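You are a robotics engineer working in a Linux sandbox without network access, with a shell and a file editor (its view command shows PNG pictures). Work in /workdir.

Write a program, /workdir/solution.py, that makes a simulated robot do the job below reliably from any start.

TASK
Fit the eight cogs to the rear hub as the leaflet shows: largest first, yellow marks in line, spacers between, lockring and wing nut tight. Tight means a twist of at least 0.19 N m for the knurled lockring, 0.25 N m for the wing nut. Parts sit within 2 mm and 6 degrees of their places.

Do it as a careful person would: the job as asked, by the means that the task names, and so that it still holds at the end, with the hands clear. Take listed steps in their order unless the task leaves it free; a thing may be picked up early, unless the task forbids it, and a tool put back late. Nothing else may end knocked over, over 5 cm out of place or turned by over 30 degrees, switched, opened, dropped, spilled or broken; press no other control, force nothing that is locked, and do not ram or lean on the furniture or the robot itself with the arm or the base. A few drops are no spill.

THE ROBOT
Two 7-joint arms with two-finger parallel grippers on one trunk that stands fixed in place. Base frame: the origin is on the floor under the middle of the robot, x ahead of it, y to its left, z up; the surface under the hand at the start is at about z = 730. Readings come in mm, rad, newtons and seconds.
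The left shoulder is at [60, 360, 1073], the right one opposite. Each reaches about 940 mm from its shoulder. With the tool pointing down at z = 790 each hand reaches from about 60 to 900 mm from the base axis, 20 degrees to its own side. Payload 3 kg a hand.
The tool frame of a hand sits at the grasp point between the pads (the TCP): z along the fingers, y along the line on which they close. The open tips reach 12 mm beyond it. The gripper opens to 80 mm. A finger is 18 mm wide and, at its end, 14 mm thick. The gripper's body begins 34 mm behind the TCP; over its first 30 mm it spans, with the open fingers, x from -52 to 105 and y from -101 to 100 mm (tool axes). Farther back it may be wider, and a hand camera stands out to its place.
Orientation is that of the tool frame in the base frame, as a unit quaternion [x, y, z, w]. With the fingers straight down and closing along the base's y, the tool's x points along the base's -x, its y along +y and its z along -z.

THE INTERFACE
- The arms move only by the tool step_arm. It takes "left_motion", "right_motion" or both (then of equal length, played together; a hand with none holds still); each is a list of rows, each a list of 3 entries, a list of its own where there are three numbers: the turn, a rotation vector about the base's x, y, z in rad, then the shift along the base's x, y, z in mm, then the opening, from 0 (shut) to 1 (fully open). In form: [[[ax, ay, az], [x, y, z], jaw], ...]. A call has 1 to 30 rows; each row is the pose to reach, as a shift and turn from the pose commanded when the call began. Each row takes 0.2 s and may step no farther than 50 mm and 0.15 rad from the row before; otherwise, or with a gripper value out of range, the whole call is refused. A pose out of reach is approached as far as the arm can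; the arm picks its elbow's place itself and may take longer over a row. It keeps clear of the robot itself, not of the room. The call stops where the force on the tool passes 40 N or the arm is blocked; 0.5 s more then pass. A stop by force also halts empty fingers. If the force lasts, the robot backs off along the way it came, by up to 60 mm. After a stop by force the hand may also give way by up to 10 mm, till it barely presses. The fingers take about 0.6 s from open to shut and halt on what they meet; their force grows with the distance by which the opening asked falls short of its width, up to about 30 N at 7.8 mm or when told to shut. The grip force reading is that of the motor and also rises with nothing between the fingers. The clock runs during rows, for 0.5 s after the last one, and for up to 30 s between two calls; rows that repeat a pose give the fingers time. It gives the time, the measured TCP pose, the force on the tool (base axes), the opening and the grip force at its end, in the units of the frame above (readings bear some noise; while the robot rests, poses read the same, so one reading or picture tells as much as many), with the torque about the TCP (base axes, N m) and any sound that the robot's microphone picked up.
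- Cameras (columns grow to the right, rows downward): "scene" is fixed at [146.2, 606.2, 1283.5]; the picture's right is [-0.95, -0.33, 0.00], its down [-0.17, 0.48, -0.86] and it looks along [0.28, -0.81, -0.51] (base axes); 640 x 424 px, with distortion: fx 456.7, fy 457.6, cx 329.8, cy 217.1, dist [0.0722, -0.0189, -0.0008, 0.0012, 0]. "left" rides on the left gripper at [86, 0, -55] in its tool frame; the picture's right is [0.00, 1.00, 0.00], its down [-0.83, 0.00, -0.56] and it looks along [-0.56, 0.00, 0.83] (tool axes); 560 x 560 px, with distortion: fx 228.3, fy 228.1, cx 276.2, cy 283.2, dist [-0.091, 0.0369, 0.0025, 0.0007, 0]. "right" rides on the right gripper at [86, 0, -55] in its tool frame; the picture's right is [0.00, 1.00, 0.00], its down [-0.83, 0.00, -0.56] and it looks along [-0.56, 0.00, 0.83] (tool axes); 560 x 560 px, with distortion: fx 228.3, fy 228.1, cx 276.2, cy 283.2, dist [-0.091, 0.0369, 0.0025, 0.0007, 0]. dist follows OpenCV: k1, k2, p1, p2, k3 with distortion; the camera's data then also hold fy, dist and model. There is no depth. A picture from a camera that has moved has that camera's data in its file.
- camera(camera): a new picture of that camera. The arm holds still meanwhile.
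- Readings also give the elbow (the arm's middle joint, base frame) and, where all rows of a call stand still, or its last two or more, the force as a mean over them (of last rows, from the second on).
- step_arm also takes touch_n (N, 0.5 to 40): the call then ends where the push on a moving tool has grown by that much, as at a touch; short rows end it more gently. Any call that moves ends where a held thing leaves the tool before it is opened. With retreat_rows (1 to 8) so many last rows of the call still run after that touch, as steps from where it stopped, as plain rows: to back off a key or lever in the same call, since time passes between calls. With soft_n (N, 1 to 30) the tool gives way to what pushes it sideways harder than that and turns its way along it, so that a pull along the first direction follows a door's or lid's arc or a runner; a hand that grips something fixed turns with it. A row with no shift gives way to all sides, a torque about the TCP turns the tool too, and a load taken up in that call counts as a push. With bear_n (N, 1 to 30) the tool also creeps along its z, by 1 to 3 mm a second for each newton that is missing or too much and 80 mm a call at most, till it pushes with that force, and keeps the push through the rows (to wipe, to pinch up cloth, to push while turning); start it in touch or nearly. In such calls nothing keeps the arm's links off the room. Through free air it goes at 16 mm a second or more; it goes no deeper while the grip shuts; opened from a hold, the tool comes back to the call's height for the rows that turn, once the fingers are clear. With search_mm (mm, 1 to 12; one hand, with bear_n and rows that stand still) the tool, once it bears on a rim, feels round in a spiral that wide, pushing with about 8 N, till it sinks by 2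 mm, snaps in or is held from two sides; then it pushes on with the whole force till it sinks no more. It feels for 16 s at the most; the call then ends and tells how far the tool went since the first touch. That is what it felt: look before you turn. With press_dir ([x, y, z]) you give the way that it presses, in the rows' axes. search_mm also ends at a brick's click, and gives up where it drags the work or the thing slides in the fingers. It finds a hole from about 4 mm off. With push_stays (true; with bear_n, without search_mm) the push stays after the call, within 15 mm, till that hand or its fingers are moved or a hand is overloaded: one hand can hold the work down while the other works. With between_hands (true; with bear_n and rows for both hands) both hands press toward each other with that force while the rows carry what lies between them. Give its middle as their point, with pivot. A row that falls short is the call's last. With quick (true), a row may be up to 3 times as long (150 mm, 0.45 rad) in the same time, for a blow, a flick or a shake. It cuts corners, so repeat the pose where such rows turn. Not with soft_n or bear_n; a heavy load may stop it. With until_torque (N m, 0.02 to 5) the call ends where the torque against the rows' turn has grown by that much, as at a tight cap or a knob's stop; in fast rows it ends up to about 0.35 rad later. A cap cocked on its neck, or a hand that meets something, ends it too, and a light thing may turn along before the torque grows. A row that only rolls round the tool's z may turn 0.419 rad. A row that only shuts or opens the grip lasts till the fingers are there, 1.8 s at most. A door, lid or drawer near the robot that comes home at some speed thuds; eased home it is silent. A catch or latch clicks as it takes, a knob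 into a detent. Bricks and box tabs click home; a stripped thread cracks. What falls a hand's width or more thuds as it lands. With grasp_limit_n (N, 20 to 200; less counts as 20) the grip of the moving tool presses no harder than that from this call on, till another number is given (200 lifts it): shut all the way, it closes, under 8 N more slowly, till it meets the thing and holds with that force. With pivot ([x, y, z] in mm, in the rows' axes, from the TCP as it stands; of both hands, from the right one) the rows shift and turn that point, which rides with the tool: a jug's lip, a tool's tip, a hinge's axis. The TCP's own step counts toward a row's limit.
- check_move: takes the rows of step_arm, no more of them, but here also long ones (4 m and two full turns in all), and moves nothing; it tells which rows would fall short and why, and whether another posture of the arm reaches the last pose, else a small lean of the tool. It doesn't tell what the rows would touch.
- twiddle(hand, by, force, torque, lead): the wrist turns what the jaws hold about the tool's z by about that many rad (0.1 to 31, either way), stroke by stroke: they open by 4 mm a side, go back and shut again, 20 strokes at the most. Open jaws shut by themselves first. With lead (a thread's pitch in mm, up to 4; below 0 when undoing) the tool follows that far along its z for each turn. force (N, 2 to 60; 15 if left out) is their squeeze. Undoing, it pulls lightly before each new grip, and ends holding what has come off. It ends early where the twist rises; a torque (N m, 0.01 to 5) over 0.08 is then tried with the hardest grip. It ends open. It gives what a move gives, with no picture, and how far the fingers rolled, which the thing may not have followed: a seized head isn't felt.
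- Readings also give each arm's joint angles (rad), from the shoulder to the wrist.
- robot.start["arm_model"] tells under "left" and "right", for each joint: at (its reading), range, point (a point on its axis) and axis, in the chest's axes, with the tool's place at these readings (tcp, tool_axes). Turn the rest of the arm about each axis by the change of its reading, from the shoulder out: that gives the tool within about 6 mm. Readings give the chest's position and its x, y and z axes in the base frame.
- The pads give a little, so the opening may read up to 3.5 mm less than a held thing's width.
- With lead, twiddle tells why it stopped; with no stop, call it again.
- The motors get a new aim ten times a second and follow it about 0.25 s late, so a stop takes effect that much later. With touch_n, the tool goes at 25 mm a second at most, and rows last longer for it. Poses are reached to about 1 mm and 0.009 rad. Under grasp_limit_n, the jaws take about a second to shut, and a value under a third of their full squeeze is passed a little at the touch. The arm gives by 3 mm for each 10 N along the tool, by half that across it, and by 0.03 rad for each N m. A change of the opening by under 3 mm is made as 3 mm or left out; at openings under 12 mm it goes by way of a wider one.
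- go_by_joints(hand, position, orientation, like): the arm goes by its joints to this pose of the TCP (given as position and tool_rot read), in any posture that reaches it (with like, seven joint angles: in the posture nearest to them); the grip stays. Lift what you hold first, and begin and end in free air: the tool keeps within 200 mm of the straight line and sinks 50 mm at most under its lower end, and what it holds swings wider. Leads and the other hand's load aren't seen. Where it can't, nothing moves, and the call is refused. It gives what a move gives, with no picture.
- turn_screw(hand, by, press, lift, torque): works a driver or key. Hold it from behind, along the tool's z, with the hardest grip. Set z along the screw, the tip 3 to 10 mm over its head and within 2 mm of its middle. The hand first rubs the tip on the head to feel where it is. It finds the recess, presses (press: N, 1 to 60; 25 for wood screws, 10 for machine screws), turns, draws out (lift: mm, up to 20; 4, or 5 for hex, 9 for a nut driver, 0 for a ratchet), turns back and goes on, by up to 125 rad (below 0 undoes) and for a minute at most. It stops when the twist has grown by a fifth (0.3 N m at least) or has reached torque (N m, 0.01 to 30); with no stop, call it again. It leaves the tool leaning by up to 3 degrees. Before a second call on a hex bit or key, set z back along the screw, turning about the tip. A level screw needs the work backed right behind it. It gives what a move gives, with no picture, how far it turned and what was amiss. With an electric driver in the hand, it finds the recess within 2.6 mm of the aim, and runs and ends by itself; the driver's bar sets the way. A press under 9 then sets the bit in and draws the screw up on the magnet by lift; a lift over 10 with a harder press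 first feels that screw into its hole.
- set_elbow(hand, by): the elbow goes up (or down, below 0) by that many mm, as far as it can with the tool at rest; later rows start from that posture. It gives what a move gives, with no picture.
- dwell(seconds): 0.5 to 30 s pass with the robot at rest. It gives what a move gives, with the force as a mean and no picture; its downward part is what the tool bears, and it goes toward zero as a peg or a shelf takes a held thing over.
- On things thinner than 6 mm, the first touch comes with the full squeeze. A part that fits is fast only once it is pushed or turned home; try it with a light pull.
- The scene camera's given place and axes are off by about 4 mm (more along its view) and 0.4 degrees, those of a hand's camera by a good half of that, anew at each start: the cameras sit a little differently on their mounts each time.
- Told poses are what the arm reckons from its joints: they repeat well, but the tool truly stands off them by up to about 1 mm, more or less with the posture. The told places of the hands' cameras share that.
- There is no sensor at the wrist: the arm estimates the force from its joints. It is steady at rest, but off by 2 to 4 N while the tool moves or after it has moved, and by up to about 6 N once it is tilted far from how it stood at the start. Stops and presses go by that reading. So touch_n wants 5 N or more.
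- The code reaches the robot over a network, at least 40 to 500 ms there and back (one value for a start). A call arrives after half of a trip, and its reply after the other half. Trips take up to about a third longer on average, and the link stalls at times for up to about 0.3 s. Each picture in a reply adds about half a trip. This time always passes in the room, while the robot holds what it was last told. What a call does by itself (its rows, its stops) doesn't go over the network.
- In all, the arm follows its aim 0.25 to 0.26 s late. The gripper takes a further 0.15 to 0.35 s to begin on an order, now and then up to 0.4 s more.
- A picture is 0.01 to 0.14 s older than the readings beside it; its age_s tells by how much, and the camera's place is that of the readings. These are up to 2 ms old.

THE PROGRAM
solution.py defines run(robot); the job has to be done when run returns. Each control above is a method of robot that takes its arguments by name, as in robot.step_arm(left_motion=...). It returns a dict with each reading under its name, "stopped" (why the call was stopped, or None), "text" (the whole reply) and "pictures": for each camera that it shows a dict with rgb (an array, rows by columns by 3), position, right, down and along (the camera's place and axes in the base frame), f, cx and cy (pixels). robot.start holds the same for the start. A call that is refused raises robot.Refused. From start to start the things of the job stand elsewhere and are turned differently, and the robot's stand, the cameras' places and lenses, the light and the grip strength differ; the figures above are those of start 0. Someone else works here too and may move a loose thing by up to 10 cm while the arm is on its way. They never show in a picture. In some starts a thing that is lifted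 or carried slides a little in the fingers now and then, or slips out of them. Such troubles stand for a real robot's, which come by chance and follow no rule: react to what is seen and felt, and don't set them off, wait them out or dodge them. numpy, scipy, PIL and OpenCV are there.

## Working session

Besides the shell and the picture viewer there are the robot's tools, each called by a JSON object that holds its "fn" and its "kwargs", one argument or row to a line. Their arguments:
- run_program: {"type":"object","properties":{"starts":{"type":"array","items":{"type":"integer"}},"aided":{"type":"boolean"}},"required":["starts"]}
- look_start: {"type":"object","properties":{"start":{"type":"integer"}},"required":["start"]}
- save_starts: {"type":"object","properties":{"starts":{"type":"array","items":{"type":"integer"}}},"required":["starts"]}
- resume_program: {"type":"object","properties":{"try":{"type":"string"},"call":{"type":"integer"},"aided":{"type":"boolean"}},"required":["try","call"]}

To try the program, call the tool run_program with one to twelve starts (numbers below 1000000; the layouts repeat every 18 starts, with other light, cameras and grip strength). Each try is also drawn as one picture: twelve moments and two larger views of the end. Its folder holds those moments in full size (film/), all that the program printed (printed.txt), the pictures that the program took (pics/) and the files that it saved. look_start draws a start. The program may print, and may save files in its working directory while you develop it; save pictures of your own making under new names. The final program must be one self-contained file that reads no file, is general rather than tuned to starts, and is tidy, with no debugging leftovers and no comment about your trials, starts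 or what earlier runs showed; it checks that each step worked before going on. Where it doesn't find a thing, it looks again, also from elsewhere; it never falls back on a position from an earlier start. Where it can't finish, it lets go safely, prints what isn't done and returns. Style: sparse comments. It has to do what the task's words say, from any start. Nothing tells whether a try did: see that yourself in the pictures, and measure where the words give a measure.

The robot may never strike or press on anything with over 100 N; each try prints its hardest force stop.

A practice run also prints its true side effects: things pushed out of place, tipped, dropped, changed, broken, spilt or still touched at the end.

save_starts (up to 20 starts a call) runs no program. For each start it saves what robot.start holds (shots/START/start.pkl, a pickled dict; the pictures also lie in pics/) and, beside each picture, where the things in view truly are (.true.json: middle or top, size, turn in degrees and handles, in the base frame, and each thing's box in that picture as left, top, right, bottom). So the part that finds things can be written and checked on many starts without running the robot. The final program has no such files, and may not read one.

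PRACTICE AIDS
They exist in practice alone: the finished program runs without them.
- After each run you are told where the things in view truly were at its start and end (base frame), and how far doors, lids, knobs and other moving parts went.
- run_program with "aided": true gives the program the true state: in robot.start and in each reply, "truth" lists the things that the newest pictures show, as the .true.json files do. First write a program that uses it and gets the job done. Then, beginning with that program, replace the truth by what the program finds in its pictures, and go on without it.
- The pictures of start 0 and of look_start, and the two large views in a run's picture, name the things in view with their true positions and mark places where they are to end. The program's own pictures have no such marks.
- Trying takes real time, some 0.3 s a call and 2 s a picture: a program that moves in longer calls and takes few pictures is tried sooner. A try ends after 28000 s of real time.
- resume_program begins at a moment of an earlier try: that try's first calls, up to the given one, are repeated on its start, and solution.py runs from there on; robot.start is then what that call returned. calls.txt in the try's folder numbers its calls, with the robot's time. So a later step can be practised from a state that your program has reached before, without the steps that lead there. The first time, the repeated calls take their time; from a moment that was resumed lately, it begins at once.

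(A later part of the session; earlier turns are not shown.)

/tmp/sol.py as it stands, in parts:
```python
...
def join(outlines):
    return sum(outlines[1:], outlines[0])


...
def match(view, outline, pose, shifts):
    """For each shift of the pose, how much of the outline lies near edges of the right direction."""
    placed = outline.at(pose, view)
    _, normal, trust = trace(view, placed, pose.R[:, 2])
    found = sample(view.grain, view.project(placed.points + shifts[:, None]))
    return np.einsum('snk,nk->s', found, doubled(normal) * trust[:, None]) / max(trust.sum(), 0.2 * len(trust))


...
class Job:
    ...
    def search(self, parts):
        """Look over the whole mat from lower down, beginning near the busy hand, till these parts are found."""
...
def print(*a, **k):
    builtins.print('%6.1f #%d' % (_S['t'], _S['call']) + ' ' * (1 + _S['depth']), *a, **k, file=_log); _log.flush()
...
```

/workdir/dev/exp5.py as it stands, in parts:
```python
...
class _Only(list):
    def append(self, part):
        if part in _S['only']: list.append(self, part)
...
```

{"fn": "run_program", "kwargs": {
  "starts": [55,56,57,58,59,60,61,62,64,67,69,70],
  "aided": true
}}

```text
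start 55: the program ran to its end; ended at 1112 s after 568 calls; force stops 0; side effects: none; picture: runs/028_start55/film.png
truly, at the start (base frame, mm): twenty-one tooth cog middle [445.0, 150.0, 762.0], turned -80.0 degrees; cog spacer middle [550.0, -190.0, 756.0], turned -90.0 degrees; nineteen tooth cog middle [340.0, 245.0, 762.0], turned -115.0 degrees; cog spacer middle [550.0, -270.0, 756.0], turned -90.0 degrees; seventeen tooth cog middle [560.0, 150.0, 762.0], turned -60.0 degrees; cog spacer middle [550.0, -350.0, 756.0], turned -90.0 degrees; sixteen tooth cog middle [560.0, 255.0, 762.0], turned -105.0 degrees; cog spacer middle [475.0, -230.0, 756.0], turned -90.0 degrees; fifteen tooth cog middle [332.0, 135.0, 762.0], turned -90.0 degrees; cog spacer middle [475.0, -310.0, 756.0], turned -90.0 degrees; fourteen tooth cog middle [445.0, 260.0, 762.0], turned -70.0 degrees; cog spacer middle [475.0, -390.0, 756.0], turned -90.0 degrees; thirteen tooth cog middle [560.0, 55.0, 762.0], turned -125.0 degrees; cog spacer middle [400.0, -190.0, 756.0], turned -90.0 degrees; twelve tooth cog middle [445.0, 47.0, 762.0], turned -75.0 degrees; axle sleeve middle [371.0, 99.0, 748.0], turned 41.0 degrees
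truly, at the end (base frame, mm): twenty-one tooth cog middle [479.0, -65.0, 835.0], turned -92.0 degrees; nineteen tooth cog middle [479.0, -65.0, 839.0], turned -92.0 degrees; seventeen tooth cog middle [479.0, -65.0, 844.0], turned -92.0 degrees; sixteen tooth cog middle [479.0, -65.0, 849.0], turned -92.0 degrees; fifteen tooth cog middle [480.0, -64.0, 853.0], turned -92.0 degrees; fourteen tooth cog middle [480.0, -64.0, 858.0], turned -92.0 degrees; cog spacer middle [480.0, -65.0, 865.0], turned -33.0 degrees; thirteen tooth cog middle [479.0, -65.0, 862.0], turned -92.0 degrees; twelve tooth cog middle [479.0, -65.0, 867.0], turned -92.0 degrees; axle sleeve middle [480.0, -64.0, 881.0], turned 26.0 degrees; axle washer middle [480.0, -64.0, 891.0], turned -91.0 degrees; knurled lockring middle [479.0, -64.0, 872.0], turned -100.0 degrees; wing nut middle [479.0, -64.0, 904.0], turned -126.0 degrees; clamped rear hub middle [479.0, -64.0, 822.0], turned -92.0 degrees; hub board middle [450.0, -65.0, 747.0], turned -90.0 degrees; hub leaflet middle [784.0, 21.0, 863.0], turned -86.0 degrees

start 56: the program ran to its end; ended at 1224 s after 603 calls; force stops 0; side effects: none; picture: runs/028_start56/film.png
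truly, at the start (base frame, mm): twenty-one tooth cog middle [445.0, 150.0, 762.0], turned -80.0 degrees; cog spacer middle [550.0, -190.0, 756.0], turned -90.0 degrees; nineteen tooth cog middle [340.0, 245.0, 762.0], turned -115.0 degrees; cog spacer middle [550.0, -270.0, 756.0], turned -90.0 degrees; seventeen tooth cog middle [560.0, 150.0, 762.0], turned -60.0 degrees; cog spacer middle [550.0, -350.0, 756.0], turned -90.0 degrees; sixteen tooth cog middle [560.0, 255.0, 762.0], turned -105.0 degrees; cog spacer middle [475.0, -230.0, 756.0], turned -90.0 degrees; fifteen tooth cog middle [332.0, 135.0, 762.0], turned -90.0 degrees; cog spacer middle [475.0, -310.0, 756.0], turned -90.0 degrees; fourteen tooth cog middle [445.0, 260.0, 762.0], turned -70.0 degrees; cog spacer middle [475.0, -390.0, 756.0], turned -90.0 degrees; thirteen tooth cog middle [560.0, 55.0, 762.0], turned -125.0 degrees; cog spacer middle [400.0, -190.0, 756.0], turned -90.0 degrees; twelve tooth cog middle [445.0, 47.0, 762.0], turned -75.0 degrees; axle sleeve middle [420.0, 200.0, 748.0], turned -85.0 degrees
truly, at the end (base frame, mm): twenty-one tooth cog middle [478.0, -65.0, 835.0], turned -92.0 degrees; nineteen tooth cog middle [478.0, -65.0, 839.0], turned -93.0 degrees; seventeen tooth cog middle [478.0, -65.0, 844.0], turned -92.0 degrees; sixteen tooth cog middle [478.0, -65.0, 849.0], turned -92.0 degrees; fifteen tooth cog middle [478.0, -65.0, 853.0], turned -92.0 degrees; fourteen tooth cog middle [478.0, -65.0, 858.0], turned -93.0 degrees; cog spacer middle [478.0, -65.0, 865.0], turned -33.0 degrees; thirteen tooth cog middle [478.0, -65.0, 862.0], turned -92.0 degrees; twelve tooth cog middle [478.0, -65.0, 867.0], turned -92.0 degrees; axle sleeve middle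 [478.0, -65.0, 881.0], turned -94.0 degrees; axle washer middle [340.0, -42.0, 740.0], turned -145.0 degrees; knurled lockring middle [478.0, -65.0, 872.0], turned 140.0 degrees; wing nut middle [478.0, -65.0, 901.0], turned -94.0 degrees; clamped rear hub middle [478.0, -65.0, 822.0], turned -93.0 degrees; hub leaflet middle [753.0, 9.0, 863.0], turned -91.0 degrees; hub board middle [450.0, -65.0, 747.0], turned -90.0 degrees

start 57: the program ran to its end; ended at 951 s after 477 calls; force stops 0; side effects: none; picture: runs/028_start57/film.png
truly, at the start (base frame, mm): twenty-one tooth cog middle [495.0, 200.0, 762.0], turned -80.0 degrees; cog spacer middle [600.0, -140.0, 756.0], turned -90.0 degrees; nineteen tooth cog middle [390.0, 295.0, 762.0], turned -115.0 degrees; cog spacer middle [600.0, -220.0, 756.0], turned -90.0 degrees; seventeen tooth cog middle [610.0, 200.0, 762.0], turned -60.0 degrees; cog spacer middle [600.0, -300.0, 756.0], turned -90.0 degrees; sixteen tooth cog middle [610.0, 305.0, 762.0], turned -105.0 degrees; cog spacer middle [525.0, -180.0, 756.0], turned -90.0 degrees; fifteen tooth cog middle [382.0, 185.0, 762.0], turned -90.0 degrees; cog spacer middle [525.0, -260.0, 756.0], turned -90.0 degrees; fourteen tooth cog middle [495.0, 310.0, 762.0], turned -70.0 degrees; cog spacer middle [525.0, -340.0, 756.0], turned -90.0 degrees; thirteen tooth cog middle [610.0, 105.0, 762.0], turned -125.0 degrees; cog spacer middle [450.0, -140.0, 756.0], turned -90.0 degrees; twelve tooth cog middle [495.0, 97.0, 762.0], turned -75.0 degrees; axle sleeve middle [653.0, -27.0, 748.0], turned 110.0 degrees
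truly, at the end (base frame, mm): twenty-one tooth cog middle [530.0, -15.0, 835.0], turned -90.0 degrees; nineteen tooth cog middle [530.0, -15.0, 839.0], turned -91.0 degrees; seventeen tooth cog middle [530.0, -14.0, 844.0], turned -90.0 degrees; cog spacer middle [531.0, -15.0, 860.0], turned -93.0 degrees; sixteen tooth cog middle [530.0, -15.0, 849.0], turned -91.0 degrees; fifteen tooth cog middle [530.0, -15.0, 853.0], turned -90.0 degrees; fourteen tooth cog middle [530.0, -15.0, 858.0], turned -90.0 degrees; cog spacer middle [531.0, -15.0, 865.0], turned -33.0 degrees; thirteen tooth cog middle [530.0, -15.0, 862.0], turned -91.0 degrees; twelve tooth cog middle [530.0, -15.0, 867.0], turned -91.0 degrees; axle sleeve middle [653.0, -27.0, 748.0], turned 110.0 degrees; axle washer middle [390.0, -75.0, 752.0], turned -90.0 degrees; knurled lockring middle [530.0, -15.0, 872.0], turned -154.0 degrees; wing nut middle [390.0, -285.0, 750.0], turned -90.0 degrees; clamped rear hub middle [530.0, -15.0, 822.0], turned -91.0 degrees; hub board middle [500.0, -15.0, 747.0], turned -90.0 degrees

start 58: the program ran to its end; ended at 1107 s after 599 calls; force stops 0; side effects: none; picture: runs/028_start58/film.png
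truly, at the start (base frame, mm): twenty-one tooth cog middle [445.0, 150.0, 762.0], turned -80.0 degrees; cog spacer middle [550.0, -190.0, 756.0], turned -90.0 degrees; nineteen tooth cog middle [340.0, 245.0, 762.0], turned -115.0 degrees; cog spacer middle [550.0, -270.0, 756.0], turned -90.0 degrees; seventeen tooth cog middle [560.0, 150.0, 762.0], turned -60.0 degrees; cog spacer middle [550.0, -350.0, 756.0], turned -90.0 degrees; sixteen tooth cog middle [560.0, 255.0, 762.0], turned -105.0 degrees; cog spacer middle [475.0, -230.0, 756.0], turned -90.0 degrees; fifteen tooth cog middle [332.0, 135.0, 762.0], turned -90.0 degrees; cog spacer middle [475.0, -310.0, 756.0], turned -90.0 degrees; fourteen tooth cog middle [445.0, 260.0, 762.0], turned -70.0 degrees; cog spacer middle [475.0, -390.0, 756.0], turned -90.0 degrees; thirteen tooth cog middle [560.0, 55.0, 762.0], turned -125.0 degrees; cog spacer middle [400.0, -190.0, 756.0], turned -90.0 degrees; twelve tooth cog middle [445.0, 47.0, 762.0], turned -75.0 degrees; axle sleeve middle [265.0, -247.0, 739.0], turned 88.0 degrees
truly, at the end (base frame, mm): twenty-one tooth cog middle [479.0, -65.0, 835.0], turned -93.0 degrees; nineteen tooth cog middle [479.0, -64.0, 839.0], turned -93.0 degrees; seventeen tooth cog middle [479.0, -64.0, 844.0], turned -94.0 degrees; cog spacer middle [479.0, -64.0, 860.0], turned -96.0 degrees; sixteen tooth cog middle [479.0, -64.0, 849.0], turned -94.0 degrees; fifteen tooth cog middle [479.0, -64.0, 853.0], turned -94.0 degrees; fourteen tooth cog middle [479.0, -64.0, 858.0], turned -94.0 degrees; cog spacer middle [479.0, -64.0, 865.0], turned -37.0 degrees; thirteen tooth cog middle [479.0, -64.0, 862.0], turned -94.0 degrees; twelve tooth cog middle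 [479.0, -64.0, 867.0], turned -94.0 degrees; axle sleeve middle [479.0, -64.0, 881.0], turned 90.0 degrees; axle washer middle [479.0, -65.0, 891.0], turned -91.0 degrees; knurled lockring middle [479.0, -64.0, 872.0], turned -117.0 degrees; wing nut middle [479.0, -64.0, 904.0], turned 156.0 degrees; hub leaflet middle [755.0, 94.0, 863.0], turned -94.0 degrees; clamped rear hub middle [479.0, -64.0, 822.0], turned -94.0 degrees

start 59: the program ran to its end; ended at 1199 s after 616 calls; force stops 1, the hardest at 40 N; side effects: none; picture: runs/028_start59/film.png
truly, at the start (base frame, mm): twenty-one tooth cog middle [445.0, 50.0, 762.0], turned -80.0 degrees; cog spacer middle [550.0, -290.0, 756.0], turned -90.0 degrees; nineteen tooth cog middle [340.0, 145.0, 762.0], turned -115.0 degrees; cog spacer middle [550.0, -370.0, 756.0], turned -90.0 degrees; seventeen tooth cog middle [560.0, 50.0, 762.0], turned -60.0 degrees; cog spacer middle [550.0, -450.0, 756.0], turned -90.0 degrees; sixteen tooth cog middle [560.0, 155.0, 762.0], turned -105.0 degrees; cog spacer middle [475.0, -330.0, 756.0], turned -90.0 degrees; fifteen tooth cog middle [332.0, 35.0, 762.0], turned -90.0 degrees; cog spacer middle [475.0, -410.0, 756.0], turned -90.0 degrees; fourteen tooth cog middle [445.0, 160.0, 762.0], turned -70.0 degrees; cog spacer middle [475.0, -490.0, 756.0], turned -90.0 degrees; thirteen tooth cog middle [560.0, -45.0, 762.0], turned -125.0 degrees; cog spacer middle [400.0, -290.0, 756.0], turned -90.0 degrees; twelve tooth cog middle [445.0, -53.0, 762.0], turned -75.0 degrees; axle sleeve middle [578.0, -242.0, 748.0], turned 41.0 degrees
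truly, at the end (base frame, mm): twenty-one tooth cog middle [480.0, -165.0, 835.0], turned -91.0 degrees; nineteen tooth cog middle [480.0, -164.0, 839.0], turned -91.0 degrees; seventeen tooth cog middle [480.0, -164.0, 844.0], turned -92.0 degrees; cog spacer middle [480.0, -165.0, 860.0], turned -91.0 degrees; sixteen tooth cog middle [480.0, -165.0, 849.0], turned -92.0 degrees; fifteen tooth cog middle [480.0, -165.0, 853.0], turned -91.0 degrees; fourteen tooth cog middle [480.0, -165.0, 858.0], turned -92.0 degrees; cog spacer middle [480.0, -165.0, 865.0], turned -30.0 degrees; thirteen tooth cog middle [480.0, -165.0, 862.0], turned -91.0 degrees; twelve tooth cog middle [480.0, -165.0, 867.0], turned -91.0 degrees; axle sleeve middle [480.0, -164.0, 881.0], turned 41.0 degrees; axle washer middle [373.0, -181.0, 740.0], turned -83.0 degrees; knurled lockring middle [480.0, -164.0, 872.0], turned 74.0 degrees; wing nut middle [480.0, -164.0, 901.0], turned 90.0 degrees; clamped rear hub middle [480.0, -164.0, 822.0], turned -91.0 degrees; hub board middle [450.0, -165.0, 747.0], turned -90.0 degrees

start 60: the program ran to its end; ended at 1078 s after 558 calls; force stops 0; side effects: none; picture: runs/028_start60/film.png
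truly, at the start (base frame, mm): twenty-one tooth cog middle [545.0, 100.0, 762.0], turned -80.0 degrees; cog spacer middle [650.0, -240.0, 756.0], turned -90.0 degrees; nineteen tooth cog middle [440.0, 195.0, 762.0], turned -115.0 degrees; cog spacer middle [650.0, -320.0, 756.0], turned -90.0 degrees; seventeen tooth cog middle [660.0, 100.0, 762.0], turned -60.0 degrees; cog spacer middle [650.0, -400.0, 756.0], turned -90.0 degrees; sixteen tooth cog middle [660.0, 205.0, 762.0], turned -105.0 degrees; cog spacer middle [575.0, -280.0, 756.0], turned -90.0 degrees; fifteen tooth cog middle [432.0, 85.0, 762.0], turned -90.0 degrees; cog spacer middle [575.0, -360.0, 756.0], turned -90.0 degrees; fourteen tooth cog middle [545.0, 210.0, 762.0], turned -70.0 degrees; cog spacer middle [575.0, -440.0, 756.0], turned -90.0 degrees; thirteen tooth cog middle [660.0, 5.0, 762.0], turned -125.0 degrees; cog spacer middle [500.0, -240.0, 756.0], turned -90.0 degrees; twelve tooth cog middle [545.0, -3.0, 762.0], turned -75.0 degrees; axle sleeve middle [695.0, -82.0, 748.0], turned -22.0 degrees
truly, at the end (base frame, mm): twenty-one tooth cog middle [580.0, -115.0, 835.0], turned -92.0 degrees; nineteen tooth cog middle [580.0, -115.0, 839.0], turned -91.0 degrees; seventeen tooth cog middle [580.0, -115.0, 844.0], turned -91.0 degrees; sixteen tooth cog middle [580.0, -115.0, 849.0], turned -92.0 degrees; fifteen tooth cog middle [580.0, -115.0, 853.0], turned -91.0 degrees; fourteen tooth cog middle [580.0, -115.0, 858.0], turned -91.0 degrees; cog spacer middle [580.0, -115.0, 865.0], turned -33.0 degrees; thirteen tooth cog middle [580.0, -115.0, 862.0], turned -92.0 degrees; twelve tooth cog middle [580.0, -115.0, 867.0], turned -92.0 degrees; axle sleeve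 middle [581.0, -114.0, 881.0], turned -68.0 degrees; axle washer middle [580.0, -114.0, 891.0], turned -90.0 degrees; knurled lockring middle [580.0, -114.0, 872.0], turned 78.0 degrees; wing nut middle [580.0, -114.0, 904.0], turned 145.0 degrees; clamped rear hub middle [580.0, -114.0, 822.0], turned -92.0 degrees; hub board middle [550.0, -115.0, 747.0], turned -90.0 degrees

start 61: the program ran to its end; ended at 978 s after 447 calls; force stops 0; side effects: none; picture: runs/028_start61/film.png
truly, at the start (base frame, mm): twenty-one tooth cog middle [545.0, 200.0, 762.0], turned -80.0 degrees; cog spacer middle [650.0, -140.0, 756.0], turned -90.0 degrees; nineteen tooth cog middle [440.0, 295.0, 762.0], turned -115.0 degrees; cog spacer middle [650.0, -220.0, 756.0], turned -90.0 degrees; seventeen tooth cog middle [660.0, 200.0, 762.0], turned -60.0 degrees; cog spacer middle [650.0, -300.0, 756.0], turned -90.0 degrees; sixteen tooth cog middle [660.0, 305.0, 762.0], turned -105.0 degrees; cog spacer middle [575.0, -180.0, 756.0], turned -90.0 degrees; fifteen tooth cog middle [432.0, 185.0, 762.0], turned -90.0 degrees; cog spacer middle [575.0, -260.0, 756.0], turned -90.0 degrees; fourteen tooth cog middle [545.0, 310.0, 762.0], turned -70.0 degrees; cog spacer middle [575.0, -340.0, 756.0], turned -90.0 degrees; thirteen tooth cog middle [660.0, 105.0, 762.0], turned -125.0 degrees; cog spacer middle [500.0, -140.0, 756.0], turned -90.0 degrees; twelve tooth cog middle [545.0, 97.0, 762.0], turned -75.0 degrees; axle sleeve middle [658.0, -40.0, 748.0], turned -79.0 degrees
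truly, at the end (base frame, mm): twenty-one tooth cog middle [580.0, -15.0, 835.0], turned -91.0 degrees; nineteen tooth cog middle [580.0, -15.0, 839.0], turned -91.0 degrees; seventeen tooth cog middle [580.0, -15.0, 844.0], turned -91.0 degrees; cog spacer middle [580.0, -15.0, 860.0], turned -91.0 degrees; sixteen tooth cog middle [580.0, -15.0, 849.0], turned -92.0 degrees; fifteen tooth cog middle [580.0, -15.0, 853.0], turned -91.0 degrees; fourteen tooth cog middle [580.0, -15.0, 858.0], turned -90.0 degrees; cog spacer middle [581.0, -15.0, 865.0], turned -31.0 degrees; thirteen tooth cog middle [580.0, -15.0, 862.0], turned -92.0 degrees; twelve tooth cog middle [580.0, -15.0, 867.0], turned -91.0 degrees; axle sleeve middle [658.0, -40.0, 748.0], turned -79.0 degrees; axle washer middle [440.0, -75.0, 752.0], turned -90.0 degrees; knurled lockring middle [580.0, -15.0, 872.0], turned -94.0 degrees; wing nut middle [440.0, -285.0, 750.0], turned -90.0 degrees; clamped rear hub middle [580.0, -15.0, 822.0], turned -91.0 degrees; hub board middle [550.0, -15.0, 747.0], turned -90.0 degrees

start 62: the program ran to its end; ended at 1064 s after 579 calls; force stops 0; side effects: none; picture: runs/028_start62/film.png
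truly, at the start (base frame, mm): twenty-one tooth cog middle [445.0, 150.0, 762.0], turned -80.0 degrees; cog spacer middle [550.0, -190.0, 756.0], turned -90.0 degrees; nineteen tooth cog middle [340.0, 245.0, 762.0], turned -115.0 degrees; cog spacer middle [550.0, -270.0, 756.0], turned -90.0 degrees; seventeen tooth cog middle [560.0, 150.0, 762.0], turned -60.0 degrees; cog spacer middle [550.0, -350.0, 756.0], turned -90.0 degrees; sixteen tooth cog middle [560.0, 255.0, 762.0], turned -105.0 degrees; cog spacer middle [475.0, -230.0, 756.0], turned -90.0 degrees; fifteen tooth cog middle [332.0, 135.0, 762.0], turned -90.0 degrees; cog spacer middle [475.0, -310.0, 756.0], turned -90.0 degrees; fourteen tooth cog middle [445.0, 260.0, 762.0], turned -70.0 degrees; cog spacer middle [475.0, -390.0, 756.0], turned -90.0 degrees; thirteen tooth cog middle [560.0, 55.0, 762.0], turned -125.0 degrees; cog spacer middle [400.0, -190.0, 756.0], turned -90.0 degrees; twelve tooth cog middle [445.0, 47.0, 762.0], turned -75.0 degrees; axle sleeve middle [491.0, 113.0, 748.0], turned -179.0 degrees
truly, at the end (base frame, mm): twenty-one tooth cog middle [480.0, -65.0, 835.0], turned -91.0 degrees; nineteen tooth cog middle [480.0, -65.0, 839.0], turned -92.0 degrees; seventeen tooth cog middle [480.0, -65.0, 844.0], turned -91.0 degrees; sixteen tooth cog middle [480.0, -65.0, 849.0], turned -92.0 degrees; fifteen tooth cog middle [480.0, -65.0, 853.0], turned -92.0 degrees; fourteen tooth cog middle [480.0, -65.0, 858.0], turned -91.0 degrees; cog spacer middle [480.0, -65.0, 865.0], turned -32.0 degrees; thirteen tooth cog middle [480.0, -65.0, 862.0], turned -92.0 degrees; twelve tooth cog middle [480.0, -65.0, 867.0], turned -92.0 degrees; axle sleeve middle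 [480.0, -65.0, 881.0], turned 166.0 degrees; axle washer middle [480.0, -65.0, 891.0], turned -121.0 degrees; knurled lockring middle [480.0, -65.0, 872.0], turned -91.0 degrees; wing nut middle [480.0, -65.0, 904.0], turned -105.0 degrees; clamped rear hub middle [480.0, -65.0, 822.0], turned -91.0 degrees; hub board middle [450.0, -65.0, 747.0], turned -90.0 degrees; hub leaflet middle [792.0, 46.0, 863.0], turned -101.0 degrees

start 64: the program ran to its end; ended at 1222 s after 563 calls; force stops 0; side effects: none; picture: runs/028_start64/film.png
truly, at the start (base frame, mm): twenty-one tooth cog middle [445.0, 150.0, 762.0], turned -80.0 degrees; cog spacer middle [550.0, -190.0, 756.0], turned -90.0 degrees; nineteen tooth cog middle [340.0, 245.0, 762.0], turned -115.0 degrees; cog spacer middle [550.0, -270.0, 756.0], turned -90.0 degrees; seventeen tooth cog middle [560.0, 150.0, 762.0], turned -60.0 degrees; cog spacer middle [550.0, -350.0, 756.0], turned -90.0 degrees; sixteen tooth cog middle [560.0, 255.0, 762.0], turned -105.0 degrees; cog spacer middle [475.0, -230.0, 756.0], turned -90.0 degrees; fifteen tooth cog middle [332.0, 135.0, 762.0], turned -90.0 degrees; cog spacer middle [475.0, -310.0, 756.0], turned -90.0 degrees; fourteen tooth cog middle [445.0, 260.0, 762.0], turned -70.0 degrees; cog spacer middle [475.0, -390.0, 756.0], turned -90.0 degrees; thirteen tooth cog middle [560.0, 55.0, 762.0], turned -125.0 degrees; cog spacer middle [400.0, -190.0, 756.0], turned -90.0 degrees; twelve tooth cog middle [445.0, 47.0, 762.0], turned -75.0 degrees; axle sleeve middle [559.0, -31.0, 748.0], turned 22.0 degrees
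truly, at the end (base frame, mm): twenty-one tooth cog middle [483.0, -63.0, 835.0], turned -94.0 degrees; nineteen tooth cog middle [483.0, -62.0, 839.0], turned -93.0 degrees; seventeen tooth cog middle [483.0, -62.0, 844.0], turned -94.0 degrees; sixteen tooth cog middle [483.0, -62.0, 849.0], turned -94.0 degrees; fifteen tooth cog middle [483.0, -62.0, 853.0], turned -94.0 degrees; fourteen tooth cog middle [483.0, -62.0, 858.0], turned -94.0 degrees; cog spacer middle [483.0, -62.0, 865.0], turned -35.0 degrees; thirteen tooth cog middle [483.0, -62.0, 862.0], turned -94.0 degrees; twelve tooth cog middle [483.0, -62.0, 867.0], turned -94.0 degrees; axle sleeve middle [483.0, -62.0, 881.0], turned 137.0 degrees; axle washer middle [484.0, -62.0, 891.0], turned -91.0 degrees; knurled lockring middle [483.0, -62.0, 872.0], turned -95.0 degrees; wing nut middle [483.0, -62.0, 904.0], turned -14.0 degrees; clamped rear hub middle [483.0, -62.0, 822.0], turned -94.0 degrees; hub leaflet middle [777.0, 52.0, 863.0], turned -93.0 degrees; hub board middle [451.0, -65.0, 747.0], turned -90.0 degrees

start 67: the program ran to its end; ended at 1361 s after 598 calls; force stops 0; side effects: none; picture: runs/028_start67/film.png
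truly, at the start (base frame, mm): twenty-one tooth cog middle [445.0, 150.0, 762.0], turned -80.0 degrees; cog spacer middle [550.0, -190.0, 756.0], turned -90.0 degrees; nineteen tooth cog middle [340.0, 245.0, 762.0], turned -115.0 degrees; cog spacer middle [550.0, -270.0, 756.0], turned -90.0 degrees; seventeen tooth cog middle [560.0, 150.0, 762.0], turned -60.0 degrees; cog spacer middle [550.0, -350.0, 756.0], turned -90.0 degrees; sixteen tooth cog middle [560.0, 255.0, 762.0], turned -105.0 degrees; cog spacer middle [475.0, -230.0, 756.0], turned -90.0 degrees; fifteen tooth cog middle [332.0, 135.0, 762.0], turned -90.0 degrees; cog spacer middle [475.0, -310.0, 756.0], turned -90.0 degrees; fourteen tooth cog middle [445.0, 260.0, 762.0], turned -70.0 degrees; cog spacer middle [475.0, -390.0, 756.0], turned -90.0 degrees; thirteen tooth cog middle [560.0, 55.0, 762.0], turned -125.0 degrees; cog spacer middle [400.0, -190.0, 756.0], turned -90.0 degrees; twelve tooth cog middle [445.0, 47.0, 762.0], turned -75.0 degrees; axle sleeve middle [383.0, -237.0, 748.0], turned -109.0 degrees
truly, at the end (base frame, mm): twenty-one tooth cog middle [474.0, -66.0, 835.0], turned -96.0 degrees; nineteen tooth cog middle [474.0, -66.0, 839.0], turned -97.0 degrees; seventeen tooth cog middle [474.0, -66.0, 844.0], turned -97.0 degrees; sixteen tooth cog middle [474.0, -66.0, 849.0], turned -97.0 degrees; fifteen tooth cog middle [474.0, -66.0, 853.0], turned -96.0 degrees; fourteen tooth cog middle [474.0, -66.0, 858.0], turned -96.0 degrees; cog spacer middle [474.0, -66.0, 865.0], turned -36.0 degrees; thirteen tooth cog middle [474.0, -66.0, 862.0], turned -96.0 degrees; twelve tooth cog middle [474.0, -66.0, 867.0], turned -96.0 degrees; axle sleeve middle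 [475.0, -66.0, 881.0], turned -115.0 degrees; axle washer middle [475.0, -65.0, 891.0], turned -91.0 degrees; knurled lockring middle [474.0, -66.0, 872.0], turned 18.0 degrees; wing nut middle [474.0, -66.0, 904.0], turned -103.0 degrees; clamped rear hub middle [474.0, -66.0, 822.0], turned -97.0 degrees; hub leaflet middle [778.0, 47.0, 863.0], turned -99.0 degrees; hub board middle [450.0, -65.0, 747.0], turned -90.0 degrees

start 69: the program ran to its end; ended at 1271 s after 594 calls; force stops 0; side effects: none; picture: runs/028_start69/film.png
truly, at the start (base frame, mm): twenty-one tooth cog middle [445.0, 150.0, 762.0], turned -80.0 degrees; cog spacer middle [550.0, -190.0, 756.0], turned -90.0 degrees; nineteen tooth cog middle [340.0, 245.0, 762.0], turned -115.0 degrees; cog spacer middle [550.0, -270.0, 756.0], turned -90.0 degrees; seventeen tooth cog middle [560.0, 150.0, 762.0], turned -60.0 degrees; cog spacer middle [550.0, -350.0, 756.0], turned -90.0 degrees; sixteen tooth cog middle [560.0, 255.0, 762.0], turned -105.0 degrees; cog spacer middle [475.0, -230.0, 756.0], turned -90.0 degrees; fifteen tooth cog middle [332.0, 135.0, 762.0], turned -90.0 degrees; cog spacer middle [475.0, -310.0, 756.0], turned -90.0 degrees; fourteen tooth cog middle [445.0, 260.0, 762.0], turned -70.0 degrees; cog spacer middle [475.0, -390.0, 756.0], turned -90.0 degrees; thirteen tooth cog middle [560.0, 55.0, 762.0], turned -125.0 degrees; cog spacer middle [400.0, -190.0, 756.0], turned -90.0 degrees; twelve tooth cog middle [445.0, 47.0, 762.0], turned -75.0 degrees; axle sleeve middle [395.0, -386.0, 748.0], turned -176.0 degrees
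truly, at the end (base frame, mm): twenty-one tooth cog middle [480.0, -65.0, 835.0], turned -93.0 degrees; nineteen tooth cog middle [480.0, -65.0, 839.0], turned -92.0 degrees; seventeen tooth cog middle [480.0, -65.0, 844.0], turned -92.0 degrees; sixteen tooth cog middle [480.0, -65.0, 849.0], turned -92.0 degrees; fifteen tooth cog middle [480.0, -65.0, 853.0], turned -91.0 degrees; fourteen tooth cog middle [480.0, -65.0, 858.0], turned -92.0 degrees; cog spacer middle [480.0, -65.0, 865.0], turned -34.0 degrees; thirteen tooth cog middle [480.0, -65.0, 862.0], turned -92.0 degrees; twelve tooth cog middle [480.0, -65.0, 867.0], turned -92.0 degrees; axle sleeve middle [480.0, -65.0, 881.0], turned -175.0 degrees; axle washer middle [480.0, -65.0, 891.0], turned -151.0 degrees; knurled lockring middle [480.0, -65.0, 872.0], turned 11.0 degrees; wing nut middle [480.0, -65.0, 904.0], turned -104.0 degrees; clamped rear hub middle [480.0, -65.0, 822.0], turned -92.0 degrees; hub leaflet middle [773.0, 34.0, 863.0], turned -91.0 degrees; hub board middle [450.0, -65.0, 747.0], turned -90.0 degrees

start 70: the program ran to its end; ended at 1215 s after 564 calls; force stops 0; side effects: none; picture: runs/028_start70/film.png
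truly, at the start (base frame, mm): twenty-one tooth cog middle [545.0, 150.0, 762.0], turned -80.0 degrees; cog spacer middle [650.0, -190.0, 756.0], turned -90.0 degrees; nineteen tooth cog middle [440.0, 245.0, 762.0], turned -115.0 degrees; cog spacer middle [650.0, -270.0, 756.0], turned -90.0 degrees; seventeen tooth cog middle [660.0, 150.0, 762.0], turned -60.0 degrees; cog spacer middle [650.0, -350.0, 756.0], turned -90.0 degrees; sixteen tooth cog middle [660.0, 255.0, 762.0], turned -105.0 degrees; cog spacer middle [575.0, -230.0, 756.0], turned -90.0 degrees; fifteen tooth cog middle [432.0, 135.0, 762.0], turned -90.0 degrees; cog spacer middle [575.0, -310.0, 756.0], turned -90.0 degrees; fourteen tooth cog middle [545.0, 260.0, 762.0], turned -70.0 degrees; cog spacer middle [575.0, -390.0, 756.0], turned -90.0 degrees; thirteen tooth cog middle [660.0, 55.0, 762.0], turned -125.0 degrees; cog spacer middle [500.0, -190.0, 756.0], turned -90.0 degrees; twelve tooth cog middle [545.0, 47.0, 762.0], turned -75.0 degrees; axle sleeve middle [542.0, 93.0, 748.0], turned -55.0 degrees
truly, at the end (base frame, mm): twenty-one tooth cog middle [578.0, -65.0, 835.0], turned -93.0 degrees; nineteen tooth cog middle [578.0, -65.0, 839.0], turned -93.0 degrees; seventeen tooth cog middle [578.0, -65.0, 844.0], turned -93.0 degrees; sixteen tooth cog middle [578.0, -65.0, 849.0], turned -93.0 degrees; fifteen tooth cog middle [578.0, -65.0, 853.0], turned -93.0 degrees; fourteen tooth cog middle [578.0, -65.0, 858.0], turned -93.0 degrees; cog spacer middle [578.0, -65.0, 865.0], turned -152.0 degrees; thirteen tooth cog middle [578.0, -65.0, 862.0], turned -93.0 degrees; twelve tooth cog middle [578.0, -66.0, 867.0], turned -92.0 degrees; axle sleeve middle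 [578.0, -65.0, 881.0], turned -84.0 degrees; axle washer middle [578.0, -66.0, 891.0], turned -89.0 degrees; knurled lockring middle [578.0, -66.0, 872.0], turned -82.0 degrees; wing nut middle [578.0, -66.0, 904.0], turned -116.0 degrees; clamped rear hub middle [578.0, -66.0, 822.0], turned -93.0 degrees; hub board middle [550.0, -65.0, 747.0], turned -90.0 degrees
```

```bash
cd /workdir; cat > dev/sm <<'E'
#!/usr/bin/env python3
# compact summary of runs: only what is out of the ordinary
import sys,re,glob
for f in sys.argv[1:]:
  for d in sorted(glob.glob(f'/workdir/runs/{f}*')):
    out=[]; tw=[]; part=''; real=''
    for l in open(d+'/log.txt'):
        l=re.sub(r' +',' ',l.strip())
        m=re.match(r'(\S+) #(\d+) (.*)',l)
        if not m:
            if 'Error' in l: out.append('\n  '+l[:150])
            continue
        t,c,r=m.groups()
        if r.startswith('====='): part=re.match(r'=+ (.*) real',r)[1].replace('-tooth cog','T').replace('spacer ','s')
        elif r.startswith('real'): real=r
        elif r.startswith('< let_go'): tw.append(r.split()[2].replace('0.','.'))
        elif r.startswith('CHECK'):
            k=re.match(r'CHECK (.*) (\S+) dz (\S+) (.*)',r)
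            if tw or float(k[2])<0.45 or abs(float(k[3]))>2.5 and not (part=='21T' and float(k[3])>8):
                out.append(f"{part}:{k[2][1:]}/{k[3]}"+(' tw '+' '.join(tw[-4:])+f' n{len(tw)}' if tw else '')); tw=[]
        elif r.startswith('! mount') or 'REFUSED' in r or r.startswith('Not ') or 'not seen clearly' in r: out.append(f'\n  [{t} #{c} {part} {r[:90]}]')
        elif 'passed its limit' in r: out.append(f'[#{c} {part} FORCE]')
        elif 'heard' in r: out.append(f'[#{c} {re.search("heard: [a-z ]*",r)[0]}]')
        elif r.startswith('< deep_enough False'): out.append(f'[#{c} {part} shallow]')
        elif r.startswith('> search') and '[]' not in r: out.append(f'[#{c} {part} search]')
        elif r=='end': out.append(f'END {t}s {real}')
    print(d.split('/')[-1],' '.join(out))
E
dev/sm 028
```

```text
028_start55 s2:.66/2.6 lockring:.53/1.0 tw .22 .47 .14 .46 n13 wing nut:.53/-0.6 tw -.01 -.06 .62 1.04 n18 END 1112.3s real 5568
028_start56 s2:.64/2.6 s5:.65/2.8 lockring:.69/0.5 tw .15 .38 .19 .39 n13 [#488 heard: thud] 
  [912.0 #488 washer ! mount it slipped out of the fingers] wing nut:.72/-2.8 tw .01 .30 .33 .44 n31 END 1224.1s real 6328
028_start57 s5:.65/2.6 lockring:.66/1.3 tw .39 .35 .41 .24 n12 
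  [902.5 #446 sleeve ! mount the arm was held up] 
  [908.9 #451 sleeve ! mount the arm was held up] 
  [915.5 #456 sleeve ! mount the arm was held up] 
  [922.1 #461 sleeve ! mount the arm was held up] 
  [928.4 #466 sleeve ! mount the arm was held up] 
  [933.7 #470 sleeve Not fitted (the sleeve kept failing): sleeve, washer, wing nut] END 950.8s real 3511
028_start58 [#15  search] 
  [290.3 #171 17T ! mount it slipped out of the fingers] [#175 17T search] lockring:.40/1.2 tw .22 .25 .47 .46 n12 wing nut:.37/-0.3 tw .04 .03 .67 .92 n15 END 1107.3s real 5003
028_start59 s1:.68/2.6 s5:.69/2.9 lockring:.49/1.1 tw .05 .33 .13 .28 n13 [#475 washer FORCE] 
  [857.2 #478 washer ! mount the fingers did not close on it] [#498 heard: thud] 
  [891.0 #498 washer ! mount it slipped out of the fingers] washer:.42/-1.8 wing nut:.18/-2.8 tw .08 .14 .33 .56 n30 END 1198.7s real 5436
028_start60 lockring:.47/0.9 tw .44 .38 .06 .44 n12 wing nut:.29/-0.3 tw -.03 -.03 .70 .90 n15 END 1078.3s real 5061
028_start61 s2:.68/2.8 s5:.68/2.6 
  [959.7 #440 lockring Not fitted (the arm was held up): lockring, sleeve, washer, wing nut] END 977.4s real 3619
028_start62 s4:.67/2.7 lockring:.63/1.1 tw .40 .43 .34 .59 n12 
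  [823.6 #482 washer ! mount the arm was held up] wing nut:.44/-0.4 tw .01 -.14 .29 .51 n15 END 1063.8s real 4591
028_start64 s2:.66/2.9 s5:.66/2.6 lockring:.57/1.0 tw .25 .22 .36 .40 n12 wing nut:.45/-0.1 tw -.04 -.06 .31 .53 n15 END 1222.2s real 5394
028_start67 s5:.68/3.1 [#406 lockring shallow] lockring:.12/5.6 tw .46 .41 .59 .40 n12 lockring:.23/3.0 [#457 lockring search] 
  [1039.2 #482 lockring ! mount it was not found] 
  [1039.2 #482 lockring lockring: put on, but not seen clearly] wing nut:.35/-0.5 tw -.15 .15 .30 .53 n16 END 1361.1s real 5957
028_start69 lockring:.56/0.9 tw .63 .73 .29 .57 n12 
  [965.6 #479 washer ! mount the arm was held up] wing nut:.55/-0.2 tw -.24 .24 .37 .45 n24 END 1271.0s real 5787
028_start70 lockring:.67/1.3 tw .66 .46 .36 .67 n12 wing nut:.61/-0.6 tw -.05 -.11 .46 .69 n15 END 1214.7s real 6501
```

```bash
cd /workdir; ls; ls src dev; wc -l src/*; cat dev/lg; cat dev/sm
```

```text
dev
pics
runs
shots
solution.py
src
start0
dev:
base.py
build.sh
bundle.py
cam.py
exp1.py
exp2.py
exp3.py
exp4.py
exp5.py
fit.py
foot.pkl
kin.py
lg
load.py
mont.py
p.py
pnp.py
pr
sm
survey.py

src:
a_head.py
b_vision.py
c_parts.py
d_arm.py
e_plan.py
f_job.py
z_log.py
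   78 src/a_head.py
  267 src/b_vision.py
  352 src/c_parts.py
  161 src/d_arm.py
   83 src/e_plan.py
  480 src/f_job.py
  109 src/z_log.py
 1530 total
#!/bin/bash
# lg folder from to : compact log between calls
awk -v a=${2:-0} -v b=${3:-99999} '{n=substr($2,2)+0} n>=a && n<=b || $2 !~ /^#/' /workdir/runs/$1/log.txt | grep -vE '^\s*[0-9.]+ #[0-9]+ +(> (let_go|spot_hub|in_hand|deep_enough|line_up|thread_on|take |approach|mount|check)|look |< (line_up|thread_on|mount|take ))' | sed -E "s/ q [-0-9. ]+ (-?[0-9.]+) / q7 \1 /; s/ cpu [0-9.]+//; s/\{'bear_n.*went since the first touch:/FEEL/; s/'//g; s/ step / /; s/ +/ /g; s/; the commanded pose is now the measured one//; s/stopped in row/STOP/" | cut -c1-${4:-200}
#!/usr/bin/env python3
# compact summary of runs: only what is out of the ordinary
import sys,re,glob
for f in sys.argv[1:]:
  for d in sorted(glob.glob(f'/workdir/runs/{f}*')):
    out=[]; tw=[]; part=''; real=''
    for l in open(d+'/log.txt'):
        l=re.sub(r' +',' ',l.strip())
        m=re.match(r'(\S+) #(\d+) (.*)',l)
        if not m:
            if 'Error' in l: out.append('\n  '+l[:150])
            continue
        t,c,r=m.groups()
        if r.startswith('====='): part=re.match(r'=+ (.*) real',r)[1].replace('-tooth cog','T').replace('spacer ','s')
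        elif r.startswith('real'): real=r
        elif r.startswith('< let_go'): tw.append(r.split()[2].replace('0.','.'))
        elif r.startswith('CHECK'):
            k=re.match(r'CHECK (.*) (\S+) dz (\S+) (.*)',r)
            if tw or float(k[2])<0.45 or abs(float(k[3]))>2.5 and not (part=='21T' and float(k[3])>8):
                out.append(f"{part}:{k[2][1:]}/{k[3]}"+(' tw '+' '.join(tw[-4:])+f' n{len(tw)}' if tw else '')); tw=[]
        elif r.startswith('! mount') or 'REFUSED' in r or r.startswith('Not ') or 'not seen clearly' in r: out.append(f'\n  [{t} #{c} {part} {r[:90]}]')
        elif 'passed its limit' in r: out.append(f'[#{c} {part} FORCE]')
        elif 'heard' in r: out.append(f'[#{c} {re.search("heard: [a-z ]*",r)[0]}]')
        elif r.startswith('< deep_enough False'): out.append(f'[#{c} {part} shallow]')
        elif r.startswith('> search') and '[]' not in r: out.append(f'[#{c} {part} search]')
        elif r=='end': out.append(f'END {t}s {real}')
    print(d.split('/')[-1],' '.join(out))
```

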